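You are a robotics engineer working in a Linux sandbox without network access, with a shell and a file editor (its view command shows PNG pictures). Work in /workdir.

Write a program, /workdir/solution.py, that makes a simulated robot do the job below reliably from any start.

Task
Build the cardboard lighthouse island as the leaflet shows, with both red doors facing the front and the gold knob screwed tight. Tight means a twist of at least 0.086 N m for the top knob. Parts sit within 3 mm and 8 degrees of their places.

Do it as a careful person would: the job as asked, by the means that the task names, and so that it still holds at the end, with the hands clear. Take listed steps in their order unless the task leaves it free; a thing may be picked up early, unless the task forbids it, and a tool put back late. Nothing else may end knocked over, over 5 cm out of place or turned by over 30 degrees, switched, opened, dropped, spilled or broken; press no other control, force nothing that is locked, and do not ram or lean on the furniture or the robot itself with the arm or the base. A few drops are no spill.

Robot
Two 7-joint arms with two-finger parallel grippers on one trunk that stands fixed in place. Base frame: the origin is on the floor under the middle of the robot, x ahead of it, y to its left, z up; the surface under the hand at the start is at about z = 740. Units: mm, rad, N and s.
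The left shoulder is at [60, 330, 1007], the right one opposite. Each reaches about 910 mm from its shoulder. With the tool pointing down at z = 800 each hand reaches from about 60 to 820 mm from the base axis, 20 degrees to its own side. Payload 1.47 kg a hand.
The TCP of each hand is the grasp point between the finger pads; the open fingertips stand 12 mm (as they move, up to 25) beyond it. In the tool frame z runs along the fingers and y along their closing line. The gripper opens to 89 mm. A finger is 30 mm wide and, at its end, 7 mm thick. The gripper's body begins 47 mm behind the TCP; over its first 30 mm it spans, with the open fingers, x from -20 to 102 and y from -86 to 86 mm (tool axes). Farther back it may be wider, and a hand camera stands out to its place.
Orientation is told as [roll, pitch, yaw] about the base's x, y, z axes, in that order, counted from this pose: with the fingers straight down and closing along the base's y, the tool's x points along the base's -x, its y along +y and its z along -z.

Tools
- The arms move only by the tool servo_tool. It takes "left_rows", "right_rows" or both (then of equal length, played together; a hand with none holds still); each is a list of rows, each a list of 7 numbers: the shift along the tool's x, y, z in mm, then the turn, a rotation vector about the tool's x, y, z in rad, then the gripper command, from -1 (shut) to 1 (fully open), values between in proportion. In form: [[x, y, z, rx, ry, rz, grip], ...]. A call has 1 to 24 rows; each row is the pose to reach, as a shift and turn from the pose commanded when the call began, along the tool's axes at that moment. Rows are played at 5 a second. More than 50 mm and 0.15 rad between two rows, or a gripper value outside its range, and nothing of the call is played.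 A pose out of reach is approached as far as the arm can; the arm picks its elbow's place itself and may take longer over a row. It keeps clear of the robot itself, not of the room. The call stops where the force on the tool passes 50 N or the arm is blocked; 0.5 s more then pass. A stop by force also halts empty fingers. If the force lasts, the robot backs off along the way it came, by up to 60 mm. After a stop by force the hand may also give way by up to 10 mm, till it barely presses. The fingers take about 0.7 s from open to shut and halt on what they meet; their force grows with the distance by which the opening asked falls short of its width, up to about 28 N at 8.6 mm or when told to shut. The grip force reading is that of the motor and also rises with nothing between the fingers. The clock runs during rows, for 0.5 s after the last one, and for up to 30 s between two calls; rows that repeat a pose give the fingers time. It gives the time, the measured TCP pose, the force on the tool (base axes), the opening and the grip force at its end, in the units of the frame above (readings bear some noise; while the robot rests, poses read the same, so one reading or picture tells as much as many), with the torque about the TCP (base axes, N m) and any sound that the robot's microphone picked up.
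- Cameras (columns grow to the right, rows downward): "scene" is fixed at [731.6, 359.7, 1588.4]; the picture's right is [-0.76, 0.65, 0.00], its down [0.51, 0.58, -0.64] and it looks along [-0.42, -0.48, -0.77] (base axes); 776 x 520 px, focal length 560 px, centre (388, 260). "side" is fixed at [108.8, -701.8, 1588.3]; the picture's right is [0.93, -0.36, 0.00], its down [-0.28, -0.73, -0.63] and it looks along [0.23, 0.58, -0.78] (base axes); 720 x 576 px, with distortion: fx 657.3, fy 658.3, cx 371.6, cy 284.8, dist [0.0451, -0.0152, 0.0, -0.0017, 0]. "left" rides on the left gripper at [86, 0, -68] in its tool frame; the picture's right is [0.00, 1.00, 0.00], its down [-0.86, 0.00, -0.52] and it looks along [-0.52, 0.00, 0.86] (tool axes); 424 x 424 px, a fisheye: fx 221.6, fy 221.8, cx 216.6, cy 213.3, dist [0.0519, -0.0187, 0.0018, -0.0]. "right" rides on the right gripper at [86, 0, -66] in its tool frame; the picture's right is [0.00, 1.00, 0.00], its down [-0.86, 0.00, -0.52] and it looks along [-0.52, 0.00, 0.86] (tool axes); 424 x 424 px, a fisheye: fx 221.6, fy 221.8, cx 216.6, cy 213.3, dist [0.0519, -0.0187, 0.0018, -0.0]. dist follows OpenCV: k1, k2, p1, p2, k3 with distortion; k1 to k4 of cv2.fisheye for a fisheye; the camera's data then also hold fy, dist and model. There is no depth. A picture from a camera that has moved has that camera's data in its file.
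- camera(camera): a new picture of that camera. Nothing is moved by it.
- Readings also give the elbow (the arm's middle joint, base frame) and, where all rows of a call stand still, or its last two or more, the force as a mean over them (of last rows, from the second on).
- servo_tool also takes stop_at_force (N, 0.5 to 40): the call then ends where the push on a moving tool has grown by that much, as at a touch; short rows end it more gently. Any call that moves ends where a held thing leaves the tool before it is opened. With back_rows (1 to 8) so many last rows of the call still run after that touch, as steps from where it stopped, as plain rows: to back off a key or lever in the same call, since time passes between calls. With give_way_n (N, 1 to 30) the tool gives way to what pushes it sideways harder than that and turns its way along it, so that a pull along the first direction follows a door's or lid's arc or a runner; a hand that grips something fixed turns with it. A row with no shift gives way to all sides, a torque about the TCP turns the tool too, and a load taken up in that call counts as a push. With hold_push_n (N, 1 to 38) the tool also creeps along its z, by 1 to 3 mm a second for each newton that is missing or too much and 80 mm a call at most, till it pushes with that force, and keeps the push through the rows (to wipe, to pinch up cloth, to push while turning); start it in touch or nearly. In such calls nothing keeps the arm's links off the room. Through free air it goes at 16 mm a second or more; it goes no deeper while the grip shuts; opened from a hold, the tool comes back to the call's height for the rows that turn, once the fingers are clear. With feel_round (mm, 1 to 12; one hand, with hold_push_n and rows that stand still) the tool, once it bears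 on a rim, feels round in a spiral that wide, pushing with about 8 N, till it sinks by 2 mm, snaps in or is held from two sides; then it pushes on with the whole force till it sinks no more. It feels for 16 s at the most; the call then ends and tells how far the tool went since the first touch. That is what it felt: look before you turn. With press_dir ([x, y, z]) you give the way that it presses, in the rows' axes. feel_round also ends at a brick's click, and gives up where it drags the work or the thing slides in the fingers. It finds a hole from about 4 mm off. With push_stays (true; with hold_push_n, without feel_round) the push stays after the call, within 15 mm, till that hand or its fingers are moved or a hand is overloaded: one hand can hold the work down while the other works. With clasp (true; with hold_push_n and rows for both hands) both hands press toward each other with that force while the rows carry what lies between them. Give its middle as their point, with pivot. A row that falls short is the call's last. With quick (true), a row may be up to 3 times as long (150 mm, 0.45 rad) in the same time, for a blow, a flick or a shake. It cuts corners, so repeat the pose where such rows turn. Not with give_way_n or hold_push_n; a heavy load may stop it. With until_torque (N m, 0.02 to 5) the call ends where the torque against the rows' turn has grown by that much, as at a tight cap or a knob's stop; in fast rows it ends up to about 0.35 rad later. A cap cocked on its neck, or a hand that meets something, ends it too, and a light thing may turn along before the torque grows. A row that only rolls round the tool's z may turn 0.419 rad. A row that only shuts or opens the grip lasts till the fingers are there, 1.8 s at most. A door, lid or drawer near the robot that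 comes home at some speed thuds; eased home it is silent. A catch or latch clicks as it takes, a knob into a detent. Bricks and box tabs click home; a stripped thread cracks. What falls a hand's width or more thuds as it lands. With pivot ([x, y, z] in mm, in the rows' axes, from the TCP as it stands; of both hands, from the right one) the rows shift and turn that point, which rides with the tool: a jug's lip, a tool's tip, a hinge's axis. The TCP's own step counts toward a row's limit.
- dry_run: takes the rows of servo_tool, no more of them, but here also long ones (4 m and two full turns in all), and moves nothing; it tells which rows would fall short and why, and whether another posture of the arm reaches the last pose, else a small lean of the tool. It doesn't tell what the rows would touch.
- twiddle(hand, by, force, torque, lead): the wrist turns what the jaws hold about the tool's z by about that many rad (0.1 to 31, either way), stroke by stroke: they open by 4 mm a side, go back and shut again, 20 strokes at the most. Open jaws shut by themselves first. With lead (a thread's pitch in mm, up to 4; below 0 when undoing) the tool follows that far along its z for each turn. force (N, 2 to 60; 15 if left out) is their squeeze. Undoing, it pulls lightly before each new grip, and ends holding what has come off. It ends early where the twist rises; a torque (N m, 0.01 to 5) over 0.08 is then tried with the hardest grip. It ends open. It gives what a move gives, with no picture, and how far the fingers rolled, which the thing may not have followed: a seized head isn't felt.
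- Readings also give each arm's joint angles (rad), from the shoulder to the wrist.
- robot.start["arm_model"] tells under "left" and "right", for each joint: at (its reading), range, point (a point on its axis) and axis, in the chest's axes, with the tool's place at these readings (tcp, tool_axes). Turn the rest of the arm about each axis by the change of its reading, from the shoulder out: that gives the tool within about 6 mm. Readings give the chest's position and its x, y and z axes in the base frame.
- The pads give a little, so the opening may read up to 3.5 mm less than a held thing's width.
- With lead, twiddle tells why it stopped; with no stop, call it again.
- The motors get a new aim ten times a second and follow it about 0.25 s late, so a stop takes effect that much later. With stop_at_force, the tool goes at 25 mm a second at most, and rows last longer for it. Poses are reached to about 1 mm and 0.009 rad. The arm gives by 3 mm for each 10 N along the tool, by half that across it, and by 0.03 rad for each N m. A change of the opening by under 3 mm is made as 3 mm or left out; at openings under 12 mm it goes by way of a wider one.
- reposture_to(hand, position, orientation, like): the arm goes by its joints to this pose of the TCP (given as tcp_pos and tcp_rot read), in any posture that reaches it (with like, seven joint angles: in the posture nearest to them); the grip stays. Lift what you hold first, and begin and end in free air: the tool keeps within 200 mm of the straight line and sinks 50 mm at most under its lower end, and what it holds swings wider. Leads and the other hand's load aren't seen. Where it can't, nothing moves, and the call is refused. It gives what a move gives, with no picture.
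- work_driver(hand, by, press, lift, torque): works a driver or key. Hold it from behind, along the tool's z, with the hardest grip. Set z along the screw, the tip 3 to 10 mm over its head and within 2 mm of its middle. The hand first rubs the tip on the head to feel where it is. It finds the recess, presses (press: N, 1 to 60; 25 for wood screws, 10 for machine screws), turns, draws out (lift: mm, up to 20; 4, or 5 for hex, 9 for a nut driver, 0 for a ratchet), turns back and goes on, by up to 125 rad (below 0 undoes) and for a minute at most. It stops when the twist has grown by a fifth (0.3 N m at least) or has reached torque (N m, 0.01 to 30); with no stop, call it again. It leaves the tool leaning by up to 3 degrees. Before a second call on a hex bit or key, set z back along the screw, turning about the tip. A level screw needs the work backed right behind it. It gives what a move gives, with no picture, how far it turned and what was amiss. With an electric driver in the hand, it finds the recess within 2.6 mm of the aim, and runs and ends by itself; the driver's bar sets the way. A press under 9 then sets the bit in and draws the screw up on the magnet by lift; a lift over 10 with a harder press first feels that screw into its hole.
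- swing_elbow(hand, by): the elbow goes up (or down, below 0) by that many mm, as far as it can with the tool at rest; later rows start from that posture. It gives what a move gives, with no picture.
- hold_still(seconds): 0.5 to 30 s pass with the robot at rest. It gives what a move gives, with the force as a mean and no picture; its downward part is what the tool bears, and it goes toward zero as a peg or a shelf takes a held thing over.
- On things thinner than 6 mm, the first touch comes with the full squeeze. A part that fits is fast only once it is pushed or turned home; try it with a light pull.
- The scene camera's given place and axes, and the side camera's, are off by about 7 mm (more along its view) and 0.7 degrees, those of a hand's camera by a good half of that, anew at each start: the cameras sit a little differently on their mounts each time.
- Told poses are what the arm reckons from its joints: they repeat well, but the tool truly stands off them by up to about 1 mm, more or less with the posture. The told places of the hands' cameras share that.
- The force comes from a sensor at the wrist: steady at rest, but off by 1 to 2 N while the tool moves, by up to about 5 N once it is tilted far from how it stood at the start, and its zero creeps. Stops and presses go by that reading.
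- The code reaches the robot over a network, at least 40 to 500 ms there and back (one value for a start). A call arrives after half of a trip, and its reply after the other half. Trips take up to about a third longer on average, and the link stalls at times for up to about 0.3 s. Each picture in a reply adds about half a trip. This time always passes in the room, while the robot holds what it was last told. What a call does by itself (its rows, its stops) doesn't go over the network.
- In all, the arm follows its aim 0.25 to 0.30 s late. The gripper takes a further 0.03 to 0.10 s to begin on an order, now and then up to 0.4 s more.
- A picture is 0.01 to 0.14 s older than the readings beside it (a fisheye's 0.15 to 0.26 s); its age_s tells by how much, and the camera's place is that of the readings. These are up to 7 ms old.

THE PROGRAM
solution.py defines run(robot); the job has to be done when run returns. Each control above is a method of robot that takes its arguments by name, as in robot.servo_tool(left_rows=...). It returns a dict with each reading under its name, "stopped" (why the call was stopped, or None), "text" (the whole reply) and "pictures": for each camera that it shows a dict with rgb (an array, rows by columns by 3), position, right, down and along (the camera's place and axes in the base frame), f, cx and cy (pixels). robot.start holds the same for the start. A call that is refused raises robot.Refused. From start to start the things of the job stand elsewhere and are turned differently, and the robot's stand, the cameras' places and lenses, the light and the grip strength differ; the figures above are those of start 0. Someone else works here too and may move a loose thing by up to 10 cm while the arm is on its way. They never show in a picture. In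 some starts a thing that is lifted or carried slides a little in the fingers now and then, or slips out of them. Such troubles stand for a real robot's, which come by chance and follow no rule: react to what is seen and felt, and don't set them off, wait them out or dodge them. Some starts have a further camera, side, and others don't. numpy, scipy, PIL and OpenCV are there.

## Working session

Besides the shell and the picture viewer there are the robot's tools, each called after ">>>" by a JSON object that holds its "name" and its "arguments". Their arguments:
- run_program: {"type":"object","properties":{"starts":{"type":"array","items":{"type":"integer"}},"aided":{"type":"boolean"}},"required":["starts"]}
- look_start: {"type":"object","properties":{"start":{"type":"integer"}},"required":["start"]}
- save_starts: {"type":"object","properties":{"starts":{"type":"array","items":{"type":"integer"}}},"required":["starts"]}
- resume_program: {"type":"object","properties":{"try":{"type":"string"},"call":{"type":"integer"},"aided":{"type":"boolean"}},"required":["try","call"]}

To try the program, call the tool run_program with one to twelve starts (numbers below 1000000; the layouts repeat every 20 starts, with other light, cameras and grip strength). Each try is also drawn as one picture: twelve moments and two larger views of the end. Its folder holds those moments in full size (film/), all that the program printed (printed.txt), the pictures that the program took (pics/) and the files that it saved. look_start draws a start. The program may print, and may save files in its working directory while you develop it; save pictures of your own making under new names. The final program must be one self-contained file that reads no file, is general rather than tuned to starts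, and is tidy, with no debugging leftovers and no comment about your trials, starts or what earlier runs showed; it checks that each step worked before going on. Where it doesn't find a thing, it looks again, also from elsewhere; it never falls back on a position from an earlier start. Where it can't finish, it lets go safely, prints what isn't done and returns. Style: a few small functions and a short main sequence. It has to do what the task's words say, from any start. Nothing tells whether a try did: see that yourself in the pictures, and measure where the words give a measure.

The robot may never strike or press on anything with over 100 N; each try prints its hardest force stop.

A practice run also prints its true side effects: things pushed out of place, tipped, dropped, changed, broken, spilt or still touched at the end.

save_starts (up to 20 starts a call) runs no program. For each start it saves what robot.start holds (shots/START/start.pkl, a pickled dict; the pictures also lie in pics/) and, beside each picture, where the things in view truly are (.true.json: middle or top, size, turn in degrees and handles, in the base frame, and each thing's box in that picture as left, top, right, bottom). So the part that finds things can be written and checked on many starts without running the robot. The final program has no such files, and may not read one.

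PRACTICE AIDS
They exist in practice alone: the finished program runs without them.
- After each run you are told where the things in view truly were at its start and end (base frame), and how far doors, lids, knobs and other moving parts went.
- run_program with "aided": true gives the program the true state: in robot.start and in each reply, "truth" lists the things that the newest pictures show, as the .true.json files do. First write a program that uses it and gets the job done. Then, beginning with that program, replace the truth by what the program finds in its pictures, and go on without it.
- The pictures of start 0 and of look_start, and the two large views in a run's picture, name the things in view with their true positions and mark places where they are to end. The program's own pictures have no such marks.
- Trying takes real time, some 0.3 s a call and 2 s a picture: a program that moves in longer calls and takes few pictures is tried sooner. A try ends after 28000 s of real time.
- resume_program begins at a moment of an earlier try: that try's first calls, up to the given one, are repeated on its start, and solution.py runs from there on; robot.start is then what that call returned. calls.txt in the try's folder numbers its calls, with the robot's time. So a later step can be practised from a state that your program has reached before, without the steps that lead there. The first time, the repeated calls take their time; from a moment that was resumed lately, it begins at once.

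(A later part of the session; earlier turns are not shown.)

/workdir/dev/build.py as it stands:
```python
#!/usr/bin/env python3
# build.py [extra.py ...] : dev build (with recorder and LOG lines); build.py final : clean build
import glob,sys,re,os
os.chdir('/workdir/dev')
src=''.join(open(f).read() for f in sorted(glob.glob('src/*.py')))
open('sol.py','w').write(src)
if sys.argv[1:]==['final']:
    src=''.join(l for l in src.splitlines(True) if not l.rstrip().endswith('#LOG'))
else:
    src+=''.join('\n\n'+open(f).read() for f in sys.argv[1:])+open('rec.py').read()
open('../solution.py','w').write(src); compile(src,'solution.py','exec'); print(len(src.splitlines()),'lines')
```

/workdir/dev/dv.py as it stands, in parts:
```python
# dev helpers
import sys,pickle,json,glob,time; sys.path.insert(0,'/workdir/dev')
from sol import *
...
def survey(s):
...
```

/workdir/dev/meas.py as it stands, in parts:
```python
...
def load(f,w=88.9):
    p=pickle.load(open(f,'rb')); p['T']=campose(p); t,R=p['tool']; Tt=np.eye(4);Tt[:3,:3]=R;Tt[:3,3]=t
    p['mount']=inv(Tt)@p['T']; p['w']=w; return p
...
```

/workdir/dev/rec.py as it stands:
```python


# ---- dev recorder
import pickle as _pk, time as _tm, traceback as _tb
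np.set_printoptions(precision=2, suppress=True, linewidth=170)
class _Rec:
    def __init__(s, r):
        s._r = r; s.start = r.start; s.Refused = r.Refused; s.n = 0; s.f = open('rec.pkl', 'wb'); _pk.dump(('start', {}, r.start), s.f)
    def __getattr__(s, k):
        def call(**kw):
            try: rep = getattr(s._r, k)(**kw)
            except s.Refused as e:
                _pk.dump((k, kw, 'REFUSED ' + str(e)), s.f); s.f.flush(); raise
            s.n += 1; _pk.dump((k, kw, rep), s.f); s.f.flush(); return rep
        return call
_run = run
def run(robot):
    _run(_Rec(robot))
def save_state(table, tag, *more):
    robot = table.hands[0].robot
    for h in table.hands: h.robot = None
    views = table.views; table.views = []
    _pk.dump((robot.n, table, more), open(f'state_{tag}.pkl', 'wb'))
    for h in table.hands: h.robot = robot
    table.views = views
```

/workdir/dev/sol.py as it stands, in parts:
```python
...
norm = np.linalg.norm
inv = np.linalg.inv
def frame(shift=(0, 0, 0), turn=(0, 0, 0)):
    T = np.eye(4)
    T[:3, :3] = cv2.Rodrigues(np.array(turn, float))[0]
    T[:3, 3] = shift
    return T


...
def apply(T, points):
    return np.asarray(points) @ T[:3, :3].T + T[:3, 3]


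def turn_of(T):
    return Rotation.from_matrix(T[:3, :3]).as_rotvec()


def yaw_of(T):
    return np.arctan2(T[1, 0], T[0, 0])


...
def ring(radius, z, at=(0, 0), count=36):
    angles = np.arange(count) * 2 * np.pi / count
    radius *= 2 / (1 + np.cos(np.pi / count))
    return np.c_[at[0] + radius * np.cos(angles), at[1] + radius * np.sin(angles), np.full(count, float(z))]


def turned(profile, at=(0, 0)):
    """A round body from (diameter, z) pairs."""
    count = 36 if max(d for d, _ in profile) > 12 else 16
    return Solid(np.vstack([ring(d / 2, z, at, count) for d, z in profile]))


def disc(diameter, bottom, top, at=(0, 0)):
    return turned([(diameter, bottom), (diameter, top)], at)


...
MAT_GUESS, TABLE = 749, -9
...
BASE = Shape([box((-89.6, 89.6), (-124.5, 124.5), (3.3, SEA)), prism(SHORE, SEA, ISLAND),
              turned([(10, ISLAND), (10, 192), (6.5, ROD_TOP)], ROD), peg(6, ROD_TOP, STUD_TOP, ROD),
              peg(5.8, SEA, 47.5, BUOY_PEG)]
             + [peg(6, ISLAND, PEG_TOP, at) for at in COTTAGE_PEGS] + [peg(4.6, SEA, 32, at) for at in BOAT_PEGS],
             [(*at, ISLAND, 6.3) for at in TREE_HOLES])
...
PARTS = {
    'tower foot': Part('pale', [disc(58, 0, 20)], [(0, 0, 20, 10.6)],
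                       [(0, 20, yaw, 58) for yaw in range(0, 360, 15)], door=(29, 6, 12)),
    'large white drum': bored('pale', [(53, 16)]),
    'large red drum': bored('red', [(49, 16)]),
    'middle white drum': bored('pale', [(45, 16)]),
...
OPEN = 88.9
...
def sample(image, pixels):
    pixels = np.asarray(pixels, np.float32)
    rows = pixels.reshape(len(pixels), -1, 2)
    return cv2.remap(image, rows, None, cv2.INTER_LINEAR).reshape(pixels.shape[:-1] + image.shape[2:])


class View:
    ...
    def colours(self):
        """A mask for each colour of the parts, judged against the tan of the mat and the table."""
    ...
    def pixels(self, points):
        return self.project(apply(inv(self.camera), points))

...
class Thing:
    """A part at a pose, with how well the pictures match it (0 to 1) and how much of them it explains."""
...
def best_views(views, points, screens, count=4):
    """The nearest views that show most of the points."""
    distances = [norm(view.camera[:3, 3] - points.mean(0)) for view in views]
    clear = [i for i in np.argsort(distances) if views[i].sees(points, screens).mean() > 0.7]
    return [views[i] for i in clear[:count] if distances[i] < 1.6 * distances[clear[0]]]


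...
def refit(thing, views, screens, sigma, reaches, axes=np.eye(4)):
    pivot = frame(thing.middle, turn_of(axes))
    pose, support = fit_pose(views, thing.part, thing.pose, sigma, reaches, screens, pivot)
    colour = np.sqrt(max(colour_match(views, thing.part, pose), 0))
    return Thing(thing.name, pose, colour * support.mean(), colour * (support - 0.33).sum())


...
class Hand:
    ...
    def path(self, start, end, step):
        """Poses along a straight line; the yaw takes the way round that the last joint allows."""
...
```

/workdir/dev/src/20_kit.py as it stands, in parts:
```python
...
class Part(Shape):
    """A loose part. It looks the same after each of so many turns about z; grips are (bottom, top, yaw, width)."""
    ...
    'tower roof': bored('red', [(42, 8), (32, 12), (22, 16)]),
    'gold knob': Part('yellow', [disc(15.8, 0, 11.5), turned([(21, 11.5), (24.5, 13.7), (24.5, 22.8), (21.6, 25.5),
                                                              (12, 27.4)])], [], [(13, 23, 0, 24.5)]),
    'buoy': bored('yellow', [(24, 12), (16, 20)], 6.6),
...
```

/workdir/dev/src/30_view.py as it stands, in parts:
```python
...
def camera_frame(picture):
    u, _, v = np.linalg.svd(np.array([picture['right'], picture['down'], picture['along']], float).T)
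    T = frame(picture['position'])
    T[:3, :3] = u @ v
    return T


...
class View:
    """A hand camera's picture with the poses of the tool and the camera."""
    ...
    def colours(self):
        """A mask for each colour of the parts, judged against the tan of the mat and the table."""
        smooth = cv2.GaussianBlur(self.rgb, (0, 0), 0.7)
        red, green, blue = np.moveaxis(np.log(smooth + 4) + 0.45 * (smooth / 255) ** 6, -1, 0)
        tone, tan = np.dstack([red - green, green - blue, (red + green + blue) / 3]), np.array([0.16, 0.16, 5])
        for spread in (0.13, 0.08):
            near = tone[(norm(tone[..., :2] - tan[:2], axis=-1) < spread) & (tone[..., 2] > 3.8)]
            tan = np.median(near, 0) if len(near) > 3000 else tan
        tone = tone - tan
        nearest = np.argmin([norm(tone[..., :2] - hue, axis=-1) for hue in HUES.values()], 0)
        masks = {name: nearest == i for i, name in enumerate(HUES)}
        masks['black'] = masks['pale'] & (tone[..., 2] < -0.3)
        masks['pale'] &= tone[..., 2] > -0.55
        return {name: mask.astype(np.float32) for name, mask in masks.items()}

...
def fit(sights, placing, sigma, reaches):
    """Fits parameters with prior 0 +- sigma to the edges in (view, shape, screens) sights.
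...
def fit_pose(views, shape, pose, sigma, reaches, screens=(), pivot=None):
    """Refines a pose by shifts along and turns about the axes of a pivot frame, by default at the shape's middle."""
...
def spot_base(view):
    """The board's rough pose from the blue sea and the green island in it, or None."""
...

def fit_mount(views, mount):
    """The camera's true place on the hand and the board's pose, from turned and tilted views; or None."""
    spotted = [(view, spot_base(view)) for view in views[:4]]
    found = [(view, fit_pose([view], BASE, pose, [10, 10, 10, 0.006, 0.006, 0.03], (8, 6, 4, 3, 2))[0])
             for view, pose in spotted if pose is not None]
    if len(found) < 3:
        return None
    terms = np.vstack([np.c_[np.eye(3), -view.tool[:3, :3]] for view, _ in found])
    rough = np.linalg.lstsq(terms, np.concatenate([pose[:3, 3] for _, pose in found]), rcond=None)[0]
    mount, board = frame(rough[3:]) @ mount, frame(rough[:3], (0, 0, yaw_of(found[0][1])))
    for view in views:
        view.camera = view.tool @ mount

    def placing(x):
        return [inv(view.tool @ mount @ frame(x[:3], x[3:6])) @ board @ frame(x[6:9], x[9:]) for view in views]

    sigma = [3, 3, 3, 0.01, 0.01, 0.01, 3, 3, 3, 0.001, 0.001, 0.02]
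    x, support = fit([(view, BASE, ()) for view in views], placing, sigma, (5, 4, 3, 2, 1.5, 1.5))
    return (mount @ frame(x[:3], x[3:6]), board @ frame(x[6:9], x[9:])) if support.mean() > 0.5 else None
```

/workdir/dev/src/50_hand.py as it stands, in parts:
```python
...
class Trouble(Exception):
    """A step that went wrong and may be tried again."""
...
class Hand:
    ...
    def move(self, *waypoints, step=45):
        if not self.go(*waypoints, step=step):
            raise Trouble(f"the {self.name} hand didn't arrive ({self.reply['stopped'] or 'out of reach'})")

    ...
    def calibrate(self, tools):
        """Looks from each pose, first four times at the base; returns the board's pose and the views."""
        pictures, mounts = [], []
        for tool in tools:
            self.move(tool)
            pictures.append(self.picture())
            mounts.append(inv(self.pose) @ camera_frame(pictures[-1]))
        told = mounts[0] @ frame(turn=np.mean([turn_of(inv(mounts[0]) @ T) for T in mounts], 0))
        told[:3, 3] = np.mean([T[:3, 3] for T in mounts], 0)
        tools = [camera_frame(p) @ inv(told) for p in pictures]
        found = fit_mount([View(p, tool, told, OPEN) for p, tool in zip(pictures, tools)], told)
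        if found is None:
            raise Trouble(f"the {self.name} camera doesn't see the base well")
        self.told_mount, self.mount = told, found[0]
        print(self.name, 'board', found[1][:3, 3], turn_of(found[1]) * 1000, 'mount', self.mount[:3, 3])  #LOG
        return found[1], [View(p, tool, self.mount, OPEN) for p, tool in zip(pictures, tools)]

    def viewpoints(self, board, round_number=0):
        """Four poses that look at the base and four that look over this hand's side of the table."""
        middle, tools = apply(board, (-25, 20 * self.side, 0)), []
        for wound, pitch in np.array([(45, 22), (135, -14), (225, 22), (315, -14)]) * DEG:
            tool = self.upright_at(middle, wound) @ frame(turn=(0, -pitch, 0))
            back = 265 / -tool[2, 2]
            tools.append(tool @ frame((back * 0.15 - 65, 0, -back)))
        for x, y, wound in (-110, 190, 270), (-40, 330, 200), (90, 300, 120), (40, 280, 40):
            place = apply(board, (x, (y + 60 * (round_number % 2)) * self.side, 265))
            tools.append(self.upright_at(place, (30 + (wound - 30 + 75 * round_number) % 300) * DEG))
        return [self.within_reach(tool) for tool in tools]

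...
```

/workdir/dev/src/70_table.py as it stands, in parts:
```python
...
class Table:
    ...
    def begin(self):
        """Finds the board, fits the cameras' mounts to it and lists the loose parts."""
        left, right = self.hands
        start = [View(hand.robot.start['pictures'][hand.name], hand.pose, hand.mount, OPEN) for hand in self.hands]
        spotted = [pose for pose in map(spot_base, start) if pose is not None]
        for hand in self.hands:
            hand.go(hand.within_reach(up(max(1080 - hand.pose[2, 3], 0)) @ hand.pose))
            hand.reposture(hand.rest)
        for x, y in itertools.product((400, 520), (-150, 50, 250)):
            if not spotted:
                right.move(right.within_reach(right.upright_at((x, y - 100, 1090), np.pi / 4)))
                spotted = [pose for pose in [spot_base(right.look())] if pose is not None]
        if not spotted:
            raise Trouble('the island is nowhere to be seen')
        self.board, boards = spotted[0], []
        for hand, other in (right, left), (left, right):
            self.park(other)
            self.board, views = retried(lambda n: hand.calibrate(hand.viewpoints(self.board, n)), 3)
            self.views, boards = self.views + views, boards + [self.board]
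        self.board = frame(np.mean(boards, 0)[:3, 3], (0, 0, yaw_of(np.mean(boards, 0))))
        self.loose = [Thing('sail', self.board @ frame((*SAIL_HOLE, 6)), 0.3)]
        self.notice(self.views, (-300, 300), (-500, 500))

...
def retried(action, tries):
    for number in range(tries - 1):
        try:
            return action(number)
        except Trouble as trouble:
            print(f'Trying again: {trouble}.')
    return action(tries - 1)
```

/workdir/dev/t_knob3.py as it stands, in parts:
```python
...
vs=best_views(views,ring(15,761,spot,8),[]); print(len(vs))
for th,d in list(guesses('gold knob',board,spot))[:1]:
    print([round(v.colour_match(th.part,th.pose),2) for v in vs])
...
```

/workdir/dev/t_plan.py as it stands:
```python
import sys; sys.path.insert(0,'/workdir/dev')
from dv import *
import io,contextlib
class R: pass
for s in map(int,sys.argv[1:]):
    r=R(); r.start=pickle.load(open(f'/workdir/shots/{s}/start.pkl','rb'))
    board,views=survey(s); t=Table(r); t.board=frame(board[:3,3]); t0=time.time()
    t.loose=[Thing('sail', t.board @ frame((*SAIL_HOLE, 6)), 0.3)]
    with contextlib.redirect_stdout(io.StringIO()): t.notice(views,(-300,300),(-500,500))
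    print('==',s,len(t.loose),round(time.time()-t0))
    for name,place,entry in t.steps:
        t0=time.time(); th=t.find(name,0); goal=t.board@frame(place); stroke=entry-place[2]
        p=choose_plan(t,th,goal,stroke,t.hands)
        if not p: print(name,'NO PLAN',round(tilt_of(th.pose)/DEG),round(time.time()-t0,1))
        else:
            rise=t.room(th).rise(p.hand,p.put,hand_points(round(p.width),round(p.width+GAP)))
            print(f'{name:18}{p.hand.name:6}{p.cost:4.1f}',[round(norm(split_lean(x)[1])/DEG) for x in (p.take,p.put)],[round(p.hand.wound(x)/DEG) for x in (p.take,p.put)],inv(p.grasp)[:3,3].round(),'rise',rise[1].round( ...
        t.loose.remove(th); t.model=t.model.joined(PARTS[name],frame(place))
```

```bash
cd /workdir/dev && cat > t_knob4.py <<'E'
import sys; sys.path.insert(0,'/workdir/dev')
from dv import *
K={0:(295.4,-127.7),1:(497.1,-134.4),3:(335.45,-46.36),4:(370,-5.3),10:(268.4,-105),11:(318.6,63.5),12:(359.8,-144),14:(427.6,-96.2),19:(392.85,18.8)}
for s,k in K.items():
    board,views=survey(s)
    th=Thing('gold knob',frame((*k,749))); vs=best_views(views,ring(15,761,k,8),[])
    th=refit(th,vs,[],np.array([5,5,.5,.005,.005,.3]),(5,4,3,2,1.5))
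    pts=np.vstack([apply(th.pose,ring(r,23,count=8)) for r in (3,6,9)])
    print(s,[{c:round(float(sample(v.colours[c],v.pixels(pts)).mean()),1) for c in ('yellow','orange','tan')} .values() for v in vs].__repr__().replace('dict_values',''))
E
python3 t_knob4.py
```

```text
0 [([0.1, 0.9, 0.0]), ([0.5, 0.4, 0.1]), ([0.4, 0.5, 0.1]), ([0.2, 0.8, 0.1])]
1 [([0.9, 0.0, 0.1]), ([0.8, 0.0, 0.2]), ([0.6, 0.4, 0.0]), ([0.5, 0.5, 0.1])]
3 [([0.6, 0.0, 0.4]), ([0.7, 0.0, 0.3]), ([0.7, 0.0, 0.3]), ([0.5, 0.4, 0.1])]
4 [([0.6, 0.0, 0.4]), ([0.7, 0.0, 0.3]), ([0.6, 0.0, 0.4]), ([0.4, 0.4, 0.2])]
10 [([0.7, 0.2, 0.1]), ([0.8, 0.1, 0.1]), ([0.5, 0.3, 0.2]), ([0.4, 0.5, 0.1])]
11 [([0.1, 0.9, 0.0]), ([0.8, 0.0, 0.2]), ([0.6, 0.4, 0.0]), ([0.3, 0.7, 0.0])]
12 [([0.8, 0.2, 0.0]), ([0.8, 0.0, 0.2]), ([0.4, 0.4, 0.2]), ([0.7, 0.1, 0.2])]
14 [([0.9, 0.0, 0.1]), ([0.7, 0.3, 0.0]), ([0.5, 0.3, 0.3]), ([0.1, 0.9, 0.0])]
19 [([0.6, 0.0, 0.4]), ([0.6, 0.0, 0.4]), ([0.5, 0.5, 0.0]), ([0.8, 0.0, 0.2])]
```

```bash
cd /workdir/dev && cat > t_knob5.py <<'E'
import sys; sys.path.insert(0,'/workdir/dev')
from dv import *
def tone(v):
    smooth = cv2.GaussianBlur(v.rgb, (0, 0), 0.7)
    red, green, blue = np.moveaxis(np.log(smooth + 4) + 0.45 * (smooth / 255) ** 6, -1, 0)
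    tone, tan = np.dstack([red - green, green - blue, (red + green + blue) / 3]), np.array([0.16, 0.16, 5])
    for spread in (0.13, 0.08):
        near = tone[(norm(tone[..., :2] - tan[:2], axis=-1) < spread) & (tone[..., 2] > 3.8)]
        tan = np.median(near, 0) if len(near) > 3000 else tan
    return (tone-tan).astype(np.float32)
K={0:(295.4,-127.7),1:(497.1,-134.4),3:(335.45,-46.36),4:(370,-5.3),10:(268.4,-105),11:(318.6,63.5),12:(359.8,-144),14:(427.6,-96.2),19:(392.85,18.8)}
for s,k in K.items():
    board,views=survey(s)
    th=Thing('gold knob',frame((*k,749))); vs=best_views(views,ring(15,761,k,8),[])
    th=refit(th,vs,[],np.array([5,5,.5,.005,.005,.3]),(5,4,3,2,1.5))
    pts=np.vstack([apply(th.pose,ring(r,23,count=8)) for r in (3,6,9)]); out=apply(th.pose,ring(24,10,count=12))
    print(s,*[np.median(sample(tone(v),v.pixels(pts)),0)[:2] for v in vs],'|',*[np.median(sample(tone(v),v.pixels(out)),0)[:2] for v in vs])
E
python3 t_knob5.py
```

```text
0 [0.21 0.52] [0.12 0.48] [0.12 0.45] [0.16 0.4 ] | [0. 0.] [-0.   -0.01] [ 0. -0.] [-0. -0.]
1 [0.04 0.51] [0.04 0.47] [0.14 0.48] [0.1  0.45] | [-0.03 -0.04] [-0.04 -0.03] [-0.01 -0.02] [ 0.   -0.01]
3 [-0.   0.4] [0.01 0.43] [0.06 0.44] [0.11 0.46] | [-0.05 -0.05] [-0.06 -0.06] [-0.01 -0.01] [ 0.01 -0.  ]
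4 [0.   0.41] [0.02 0.43] [0.04 0.38] [0.11 0.43] | [-0.06 -0.04] [-0.05 -0.03] [-0.02 -0.01] [0.01 0.  ]
10 [0.09 0.46] [0.1 0.5] [0.1  0.45] [0.14 0.45] | [ 0. -0.] [ 0.   -0.01] [0.03 0.02] [ 0.01 -0.  ]
11 [0.22 0.51] [0.01 0.47] [0.12 0.48] [0.18 0.49] | [0.01 0.02] [-0.07 -0.06] [-0.02 -0.01] [-0.  0.]
12 [0.13 0.57] [0.07 0.5 ] [0.1  0.46] [0.09 0.46] | [ 0. -0.] [0.01 0.  ] [0.01 0.  ] [ 0. -0.]
14 [0.04 0.47] [0.13 0.53] [0.09 0.43] [0.21 0.49] | [-0.04 -0.03] [-0.07 -0.04] [-0. -0.] [-0.   -0.01]
19 [0.04 0.46] [0.03 0.42] [0.12 0.49] [0.06 0.46] | [-0.03 -0.02] [-0.03 -0.03] [-0.   -0.01] [-0.01 -0.01]
```

```bash
cd /workdir/dev && python3 - <<'E'
import re
p='src/30_view.py'; s=open(p).read()
s=s.replace("""        masks['black'] = masks['pale'] & (tone[..., 2] < -0.3)
""","""        masks['gold'] = norm(tone[..., :2] - (0.1, 0.47), axis=-1) < 0.23
        masks['black'] = masks['pale'] & (tone[..., 2] < -0.3)
""")
open(p,'w').write(s)
p='src/20_kit.py'; s=open(p).read()
s=s.replace("""    'gold knob': Part('yellow', [disc(15.8, 0, 11.5), turned([(21, 11.5), (24.5, 13.7), (24.5, 22.8), (21.6, 25.5),
                                                              (12, 27.4)])], [], [(13, 23, 0, 24.5)]),""","""    'gold knob': Part('gold', [disc(15.8, 0, 11.5), turned([(21, 11.5), (24.5, 13.7), (24.5, 22.8), (21.6, 25.5),
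                                                            (12, 27.4)])], [], [(13, 23, 0, 24.5)]),""")
open(p,'w').write(s)
E
python3 build.py && (timeout 550 python3 t_plan.py 0 4 > /tmp/a.txt & timeout 550 python3 t_plan.py 12 > /tmp/b.txt; wait; cat /tmp/a.txt /tmp/b.txt)
```

```text
1201 lines
== 0 20 8
tower foot        left   2.6 [0, 0] [174, 179] [ 0. -0. 29.] rise 107.0 4.5
large white drum  left   2.2 [0, 0] [174, 179] [ 0.  0. 26.] rise 90.0 2.7
large red drum    right  2.5 [15, 15] [173, 157] [11.  0. 27.] rise 72.0 2.3
middle white drum right  1.5 [0, 0] [174, 142] [ 0.  0. 28.] rise 56.0 1.5
middle red drum   left   1.1 [0, 0] [174, 134] [ 0.  0. 28.] rise 40.0 1.4
small white drum  left   0.8 [0, 0] [183, 164] [ 0.  0. 28.] rise 24.0 1.0
small red drum    right  0.4 [0, 0] [173, 157] [ 0.  0. 29.] rise 7.0 0.5
gallery disc      left   1.3 [15, 15] [184, 179] [11.  0. 26.] rise -7.0 0.7
lantern drum      right  0.5 [15, 15] [184, 187] [ 3.  0. 32.] rise -2.0 0.6
tower roof        left   1.4 [0, 0] [184, 179] [ 0.  0. 27.] rise -21.0 0.5
gold knob         right  0.6 [0, 0] [215, 187] [ 0.  0. 36.] rise -12.0 0.2
buoy              right  0.7 [0, 0] [183, 108] [ 0.  0. 27.] rise -0.0 0.5
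boat              left   0.2 [0, 0] [263, 150] [ 0.  0. 27.] rise -1.0 0.1
cottage           right  0.2 [0, 0] [281, 295] [ 0. -0. 29.] rise -3.0 0.2
sail              right -0.1 [0, 0] [81, 116] [ 0.  0. 79.] rise -36.0 0.2
cottage roof      right  1.4 [0, 0] [240, 295] [ 0.  0. 27.] rise -1.0 0.3
fir tree          right  1.0 [14, 15] [222, 306] [ 7.  0. 46.] rise -4.0 0.8
fir tree          right  0.9 [0, 0] [179, 194] [ 0.  0. 48.] rise -10.0 0.7
chimney pot       right  2.1 [15, 15] [178, 266] [ 2.  0. 32.] rise -1.0 2.0
chimney pot       left   1.4 [0, 0] [177, 185] [-9.  0. 27.] rise -0.0 1.6
== 4 20 12
tower foot        left   2.6 [0, 0] [171, 179] [ 0. -0. 29.] rise 107.0 3.4
large white drum  left   2.2 [0, 0] [182, 194] [ 0.  0. 26.] rise 90.0 1.8
large red drum    right  1.8 [0, 0] [176, 159] [ 0.  0. 27.] rise 73.0 2.3
middle white drum right  1.8 [0, 0] [179, 144] [ 0.  0. 28.] rise 56.0 2.4
middle red drum   left   1.1 [0, 0] [180, 119] [ 0.  0. 28.] rise 40.0 1.4
small white drum  left   0.8 [0, 0] [183, 179] [ 0.  0. 28.] rise 24.0 0.7
small red drum    right  1.1 [8, 15] [261, 189] [-2.  0. 31.] rise 3.0 1.1
gallery disc      left   0.6 [0, 0] [182, 179] [ 0.  0. 26.] rise -6.0 0.5
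lantern drum      right  0.1 [0, 0] [178, 174] [ 0.  0. 28.] rise -1.0 0.3
tower roof        left   1.4 [0, 0] [187, 179] [ 0.  0. 27.] rise -15.0 0.4
gold knob         right  0.3 [0, 0] [178, 174] [ 0.  0. 36.] rise -13.0 0.1
buoy              left   0.6 [0, 0] [205, 152] [ 0.  0. 27.] rise -0.0 0.5
boat              left   0.2 [0, 0] [159, 136] [ 0.  0. 27.] rise -1.0 0.1
cottage           right  0.2 [1, 0] [193, 300] [ 0. -0. 29.] rise -3.0 0.1
sail              right -0.1 [0, 0] [93, 122] [ 0.  0. 79.] rise -36.0 0.1
cottage roof      right  1.4 [0, 0] [189, 300] [ 0.  0. 27.] rise -1.0 0.3
fir tree          right  0.6 [15, 15] [237, 39] [ 7.  0. 43.] rise -1.0 0.5
fir tree          right  1.0 [15, 15] [95, 167] [ 2.  0. 44.] rise -0.0 0.8
chimney pot       left   1.5 [0, 0] [177, 126] [-9.  0. 27.] rise -0.0 1.2
chimney pot       left   1.8 [0, 0] [35, 172] [-9.  0. 27.] rise -0.0 1.7
== 12 20 10
tower foot        left   2.6 [0, 0] [178, 191] [ 0. -0. 29.] rise 107.0 3.9
large white drum  left   2.2 [0, 0] [173, 161] [ 0.  0. 26.] rise 90.0 2.4
large red drum    right  1.8 [0, 0] [186, 176] [ 0.  0. 27.] rise 73.0 1.7
middle white drum right  2.7 [0, 0] [241, 131] [ 0.  0. 28.] rise 56.0 1.8
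middle red drum   left   1.1 [0, 0] [175, 131] [ 0.  0. 28.] rise 40.0 1.4
small white drum  left   0.8 [0, 0] [186, 176] [ 0.  0. 28.] rise 24.0 0.8
small red drum    right  1.2 [12, 15] [248, 206] [-2.  0. 31.] rise 3.0 1.1
gallery disc      left   0.6 [0, 0] [184, 176] [ 0.  0. 26.] rise -6.0 0.5
lantern drum      right  0.1 [0, 0] [179, 176] [ 0.  0. 28.] rise -1.0 0.4
tower roof        left   1.4 [0, 0] [173, 176] [ 0.  0. 27.] rise -21.0 0.4
gold knob         right  0.3 [0, 0] [176, 176] [ 0.  0. 38.] rise -14.0 0.2
buoy              right  0.7 [0, 0] [185, 65] [ 0.  0. 27.] rise -0.0 0.7
boat              left   0.2 [0, 0] [91, 145] [ 0.  0. 27.] rise -1.0 0.1
cottage           right  0.2 [0, 0] [292, 285] [ 0. -0. 29.] rise -3.0 0.4
sail              right -0.1 [0, 0] [78, 104] [ 0.  0. 79.] rise -36.0 0.2
cottage roof      right  1.7 [0, 0] [164, 285] [ 0.  0. 27.] rise -1.0 0.3
fir tree NO PLAN 115 0.2
fir tree          right  0.9 [1, 0] [184, 182] [ 0.  0. 48.] rise -10.0 0.8
chimney pot       right  1.8 [15, 15] [183, 137] [-11.   0.  29.] rise -1.0 1.9
chimney pot       right  1.4 [0, 0] [175, 148] [ 9.  0. 27.] rise -0.0 2.0
```

>>> {"name": "run_program", "arguments": {"starts": [0]}}

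```text
start 0: the program crashed; ended at 75 s after 40 calls; force stops 0; side effects: none; picture: runs/013_start0/film.png
truly, at the start (base frame, mm): tower foot middle [355.0, 90.0, 759.0], turned -20.0 degrees; large white drum middle [440.0, 185.0, 757.0], turned -90.0 degrees; large red drum middle [270.0, -295.0, 757.0], turned -90.0 degrees; middle white drum middle [419.0, -294.0, 757.0], turned 101.0 degrees; middle red drum middle [251.0, 89.0, 757.0], turned -180.0 degrees; small white drum middle [352.0, 223.0, 757.0], turned -13.0 degrees; small red drum middle [379.0, -376.0, 757.0], turned 125.0 degrees; gallery disc middle [270.0, 185.0, 755.0], turned -90.0 degrees; lantern drum middle [267.0, -434.0, 759.0], turned -111.0 degrees; tower roof middle [440.0, 85.0, 757.0], turned -90.0 degrees; cottage middle [341.0, -289.0, 761.0], turned -92.0 degrees; cottage roof middle [443.0, -432.0, 757.0], turned -75.0 degrees; chimney pot middle [497.0, 188.0, 757.0], turned -171.0 degrees; chimney pot middle [237.0, -217.0, 757.0], turned -67.0 degrees; fir tree middle [525.0, -300.0, 783.0], turned -90.0 degrees; fir tree middle [609.0, -406.0, 777.0], turned 12.0 degrees
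truly, at the end (base frame, mm): tower foot middle [355.0, 90.0, 759.0], turned -20.0 degrees; large white drum middle [440.0, 185.0, 757.0], turned -90.0 degrees; large red drum middle [270.0, -295.0, 757.0], turned -90.0 degrees; middle white drum middle [419.0, -294.0, 757.0], turned 101.0 degrees; middle red drum middle [251.0, 89.0, 757.0], turned -180.0 degrees; small white drum middle [352.0, 223.0, 757.0], turned -13.0 degrees; small red drum middle [379.0, -376.0, 757.0], turned 125.0 degrees; gallery disc middle [270.0, 185.0, 755.0], turned -90.0 degrees; lantern drum middle [267.0, -434.0, 759.0], turned -111.0 degrees; tower roof middle [440.0, 85.0, 757.0], turned -90.0 degrees; cottage middle [341.0, -289.0, 761.0], turned -92.0 degrees; cottage roof middle [443.0, -432.0, 757.0], turned -75.0 degrees; chimney pot middle [497.0, 188.0, 757.0], turned -171.0 degrees; chimney pot middle [237.0, -217.0, 757.0], turned -67.0 degrees; fir tree middle [525.0, -300.0, 783.0], turned -90.0 degrees; fir tree middle [609.0, -406.0, 777.0], turned 12.0 degrees
right board [ 414.89 -103.84  750.62] [ 2.26 -0.18  1.14] mount [ 93.36  -1.44 -77.55]
left board [ 414.35 -105.06  747.59] [-0.35  0.63 -3.81] mount [ 84.05  -3.96 -69.64]
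      new cottage roof 0.67 [ 443.01 -430.81  757.01] 0
      new fir tree 0.63 [ 525.34 -298.54  786.83] 1
      new tower foot 0.69 [354.61  90.38 758.06] 0
      new fir tree 0.62 [ 609.33 -404.6   781.02] 1
      new middle white drum 0.79 [ 418.77 -292.6   757.66] 0
      new large red drum 0.76 [ 269.59 -294.03  758.19] 0
      new small red drum 0.84 [ 378.78 -374.69  757.48] 0
      new boat 0.72 [519.6  118.76 756.07] 0
      new large white drum 0.66 [439.88 185.34 757.03] 0
      new cottage 0.62 [ 340.58 -287.81  761.93] 0
      new lantern drum 0.76 [ 266.61 -433.12  759.65] 0
      new middle red drum 0.67 [250.56  89.56 756.04] 0
      new gallery disc 0.59 [270.1  185.44 754.2 ] 0
      new small white drum 0.62 [351.96 223.48 756.86] 0
      new tower roof 0.44 [439.64  85.32 756.16] 0
      new buoy 0.52 [270.38 -14.27 760.56] 0
      new chimney pot 0.56 [ 236.83 -216.54  757.64] 0
      new gold knob 0.55 [ 295.82 -127.58  762.16] 0
      new chimney pot 0.40 [497.16 187.69 757.02] 0
Traceback (most recent call last):
  File "solution.py", line 1194, in run
    _run(_Rec(robot))
    ~~~~^^^^^^^^^^^^^
  File "solution.py", line 1174, in run
    save_state(table, len(table.steps))  #LOG
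    ~~~~~~~~~~^^^^^^^^^^^^^^^^^^^^^^^^^
  File "solution.py", line 1199, in save_state
    _pk.dump((robot.n, table, more), open(f'state_{tag}.pkl', 'wb'))
    ~~~~~~~~^^^^^^^^^^^^^^^^^^^^^^^^^^^^^^^^^^^^^^^^^^^^^^^^^^^^^^^^
_pickle.PicklingError: Can't pickle <class '<run_path>.Table'>: import of module '<run_path>' failed
```

```bash
cd /workdir/dev && python3 - <<'E'
p='rec.py'; s=open(p).read()
s=s.replace("def save_state","""import types as _ty, sys as _sy
_m = _ty.ModuleType('sol'); _m.__dict__.update(globals()); _sy.modules['sol'] = _m
for _c in (Table, Hand, Thing, Part, Shape, Solid, Plan, View): _c.__module__ = 'sol'
def load_state(robot, path):
    n, table, more = _pk.load(open('/workdir/runs/' + path, 'rb')); robot.n = n
    for h in table.hands: h.robot = robot
    for t in table.loose + [m for m in more if isinstance(m, Thing)]: t.part = PARTS[t.name]
    return (table, *more)
def save_state""")
s=s.replace("    _pk.dump((robot.n, table, more)","    open('states.txt', 'a').write(f'{tag} {robot.n}\\n')\n    _pk.dump((robot.n, table, more)")
open(p,'w').write(s)

p='src/30_view.py'; s=open(p).read()
i=s.index('def fit_mount')
s=s[:i]+'''def rough_mount(views, mount):
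    """The camera's place on the hand and the board's pose from turned and tilted views of the base, or None."""
    spotted = [(view, spot_base(view)) for view in views]
    found = [(view, fit_pose([view], BASE, pose, [10, 10, 10, 0.006, 0.006, 0.03], (8, 6, 4, 3, 2))[0])
             for view, pose in spotted if pose is not None]
    if len(found) < 3:
        return None
    terms = np.vstack([np.c_[np.eye(3), -view.tool[:3, :3]] for view, _ in found])
    rough = np.linalg.lstsq(terms, np.concatenate([pose[:3, 3] for _, pose in found]), rcond=None)[0]
    return frame(rough[3:]) @ mount, frame(rough[:3], (0, 0, yaw_of(found[0][1])))


def fit_mount(views, mount, board, board_doubt):
    """Refines the camera's place on the hand and the board's pose; also tells how well they fit."""
    def placing(x):
        return [inv(view.tool @ mount @ frame(x[:3], x[3:6])) @ board @ frame(x[6:9], x[9:]) for view in views]

    sigma = [3, 3, 3, 0.01, 0.01, 0.01, *(board_doubt * np.array([1, 1, 1, 0, 0, 0.007]))]
    x, support = fit([(view, BASE, ()) for view in views], placing, sigma, (5, 4, 3, 2, 1.5, 1.5))
    for view in views:
        view.camera = view.tool @ mount @ frame(x[:3], x[3:6])
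    return mount @ frame(x[:3], x[3:6]), board @ frame(x[6:9], x[9:]), support.mean()
'''
open(p,'w').write(s)

p='src/50_hand.py'; s=open(p).read()
i=s.index("        tools = [camera_frame(p) @ inv(told)"); j=s.index("    def viewpoints")
s=s[:i]+'''        views = [View(picture, camera_frame(picture) @ inv(told), told, OPEN) for picture in pictures]
        rough = rough_mount(views[:4], told)
        mount, board, support = fit_mount(views, *rough, 3) if rough else (None, None, 0)
        if support < 0.5:
            raise Trouble(f"the {self.name} camera doesn't see the base well")
        self.told_mount, self.mount = told, mount
        print(self.name, 'board', board[:3, 3], turn_of(board) * 1000, 'mount', self.mount[:3, 3], support)  #LOG
        return board, views

'''+s[j:]
open(p,'w').write(s)

p='src/70_table.py'; s=open(p).read()
i=s.index("        self.board, boards = spotted[0], []"); j=s.index("        self.loose = [Thing('sail'")
s=s[:i]+'''        boards, views = [spotted[0]], {}
        for hand, other in (right, left), (left, right):
            other.move(other.rest)
            board, views[hand] = retried(lambda n: hand.calibrate(hand.viewpoints(boards[-1], n)), 3)
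            boards.append(board)
        board = np.mean(boards[1:], 0)
        self.board = frame(board[:3, 3] - (0, 0, np.clip(board[2, 3] - MAT_GUESS, -1.5, 1.5)), (0, 0, yaw_of(board)))
        for hand in self.hands:
            hand.mount = fit_mount(views[hand], hand.mount, self.board, 0)[0]
            self.views += views[hand]
'''+s[j:]
open(p,'w').write(s)
E
python3 build.py
```

```text
1218 lines
```

>>> {"name": "run_program", "arguments": {"starts": [0]}}

```text
start 0: the program crashed; ended at 567 s after 295 calls; force stops 0; side effects: lighthouse tree1 broken; picture: runs/014_start0/film.png
truly, at the start (base frame, mm): tower foot middle [355.0, 90.0, 759.0], turned -20.0 degrees; large white drum middle [440.0, 185.0, 757.0], turned -90.0 degrees; large red drum middle [270.0, -295.0, 757.0], turned -90.0 degrees; middle white drum middle [419.0, -294.0, 757.0], turned 101.0 degrees; middle red drum middle [251.0, 89.0, 757.0], turned -180.0 degrees; small white drum middle [352.0, 223.0, 757.0], turned -13.0 degrees; small red drum middle [379.0, -376.0, 757.0], turned 125.0 degrees; gallery disc middle [270.0, 185.0, 755.0], turned -90.0 degrees; lantern drum middle [267.0, -434.0, 759.0], turned -111.0 degrees; tower roof middle [440.0, 85.0, 757.0], turned -90.0 degrees; cottage middle [341.0, -289.0, 761.0], turned -92.0 degrees; cottage roof middle [443.0, -432.0, 757.0], turned -75.0 degrees; chimney pot middle [497.0, 188.0, 757.0], turned -171.0 degrees; chimney pot middle [237.0, -217.0, 757.0], turned -67.0 degrees; fir tree middle [525.0, -300.0, 783.0], turned -90.0 degrees; fir tree middle [609.0, -406.0, 777.0], turned 12.0 degrees
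truly, at the end (base frame, mm): tower foot middle [442.0, -54.0, 791.0], turned -90.0 degrees; large white drum middle [442.0, -54.0, 809.0], turned -124.0 degrees; large red drum middle [442.0, -54.0, 825.0], turned -154.0 degrees; middle white drum middle [441.0, -54.0, 841.0], turned -150.0 degrees; middle red drum middle [441.0, -54.0, 857.0], turned 133.0 degrees; small white drum middle [442.0, -54.0, 873.0], turned -47.0 degrees; small red drum middle [442.0, -53.0, 889.0], turned -90.0 degrees; gallery disc middle [442.0, -54.0, 903.0], turned -105.0 degrees; lantern drum middle [442.0, -54.0, 919.0], turned -51.0 degrees; tower roof middle [441.0, -54.0, 937.0], turned -99.0 degrees; cottage middle [464.0, -151.0, 793.0], turned -89.0 degrees; cottage roof middle [464.0, -151.0, 813.0], turned -89.0 degrees; chimney pot middle [497.0, 188.0, 757.0], turned -171.0 degrees; chimney pot middle [237.0, -217.0, 757.0], turned -67.0 degrees; fir tree middle [525.0, -300.0, 783.0], turned -90.0 degrees; fir tree middle [385.0, -99.0, 797.0], turned -78.0 degrees
-2.3 lowest -1.0 of 16 [0.12 1.3 ] None [0.3, 0.0, 5.1]
      board 0.77 n 557 [0.71 0.71 0.08] [-0.02  0.76  0.83]
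      seated 0.00 [-0.07  0.28  1.94] [ 0.48 -0.05  0.41] None
== cottage roof 262 500
      again cottage roof 0.75>0.61 [ 0.11 -0.38  0.7 ]
   plan right cost 1.4 match 0.61 lean [0, 0] wound [240, 295] [ 0.    0.   26.98] [ 442.79 -431.26  756.19]
      grip 40.8 [-0.5, 1.2, 0.9] [-0.17 -0.02 -0.12]
      held 0.63/0.64 178/186 [-2.05  0.6   1.94] [-0.02 -1.65  0.04]
      board 0.75 n 556 [ 0.39 -0.15 -0.06] [ 4.42 -0.39  0.39]
      push left -0.6 lowest -1.0 of 28 [-0.32  0.69] None [0.0, 2.9, 0.5]
      board 0.70 n 657 [ 0.84 -0.95 -0.16] [ 2.71 -0.36 -0.67]
      seated 0.60 [-0.15 -0.53  0.16] [ 0.04 -0.25 -0.14] None
== fir tree 277 522
      again fir tree 0.79>0.73 [-0.53 -0.54 -0.75]
   plan right cost 0.6 match 0.73 lean [15, 15] wound [185, 321] [ 6.73  0.   42.71] [ 608.9  -405.12  779.02]
      grip 29.1 [-0.5, 0.3, 0.9] [-0.07 -0.13 -0.3 ]
      held 0.37/0.35 36/30 [-1.81  0.22  0.28] [-0.06 -0.32  0.04]
      board 0.70 n 496 [ 1.12 -0.95  0.59] [ 3.58 -0.37 -1.5 ]
      push left 11.2 lowest -1.0 of 12 [-0.89  0.33] stopped in row 2 (right hand): the force on the tool changed by as much as was asked; the commanded pose now lies on the row's line, as far along as the tool got [-0.5, 0.6, -0.1]
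      feel time_s: 562.6 left_tcp_pos: [279.6, 430.5, 1089.6] left_tcp_rot: [0.0, -0.005, -2.718] left_ft_force: [0.1, 0.5, 0.1] left_mean force: [0.08, 0.6, -0.17] left_t
      push left -2.2 lowest -1.0 of 12 [-4.39 -9.57] None [4.9, 3.6, 4.7]
Traceback (most recent call last):
  File "solution.py", line 1202, in run
    _run(_Rec(robot))
    ~~~~^^^^^^^^^^^^^
  File "solution.py", line 1184, in run
    do_step(table, 0)
    ~~~~~~~^^^^^^^^^^
  File "solution.py", line 1172, in do_step
    let_go(plan.hand, plan.width)
    ~~~~~~^^^^^^^^^^^^^^^^^^^^^^^
  File "solution.py", line 1153, in let_go
    hand.move(hand.within_reach(up(50) @ hand.pose), step=20)
    ~~~~~~~~~^^^^^^^^^^^^^^^^^^^^^^^^^^^^^^^^^^^^^^^^^^^^^^^^
  File "solution.py", line 738, in move
    raise Trouble(f"the {self.name} hand didn't arrive ({self.reply['stopped'] or 'out of reach'})")
<run_path>.Trouble: the right hand didn't arrive (out of reach)
```

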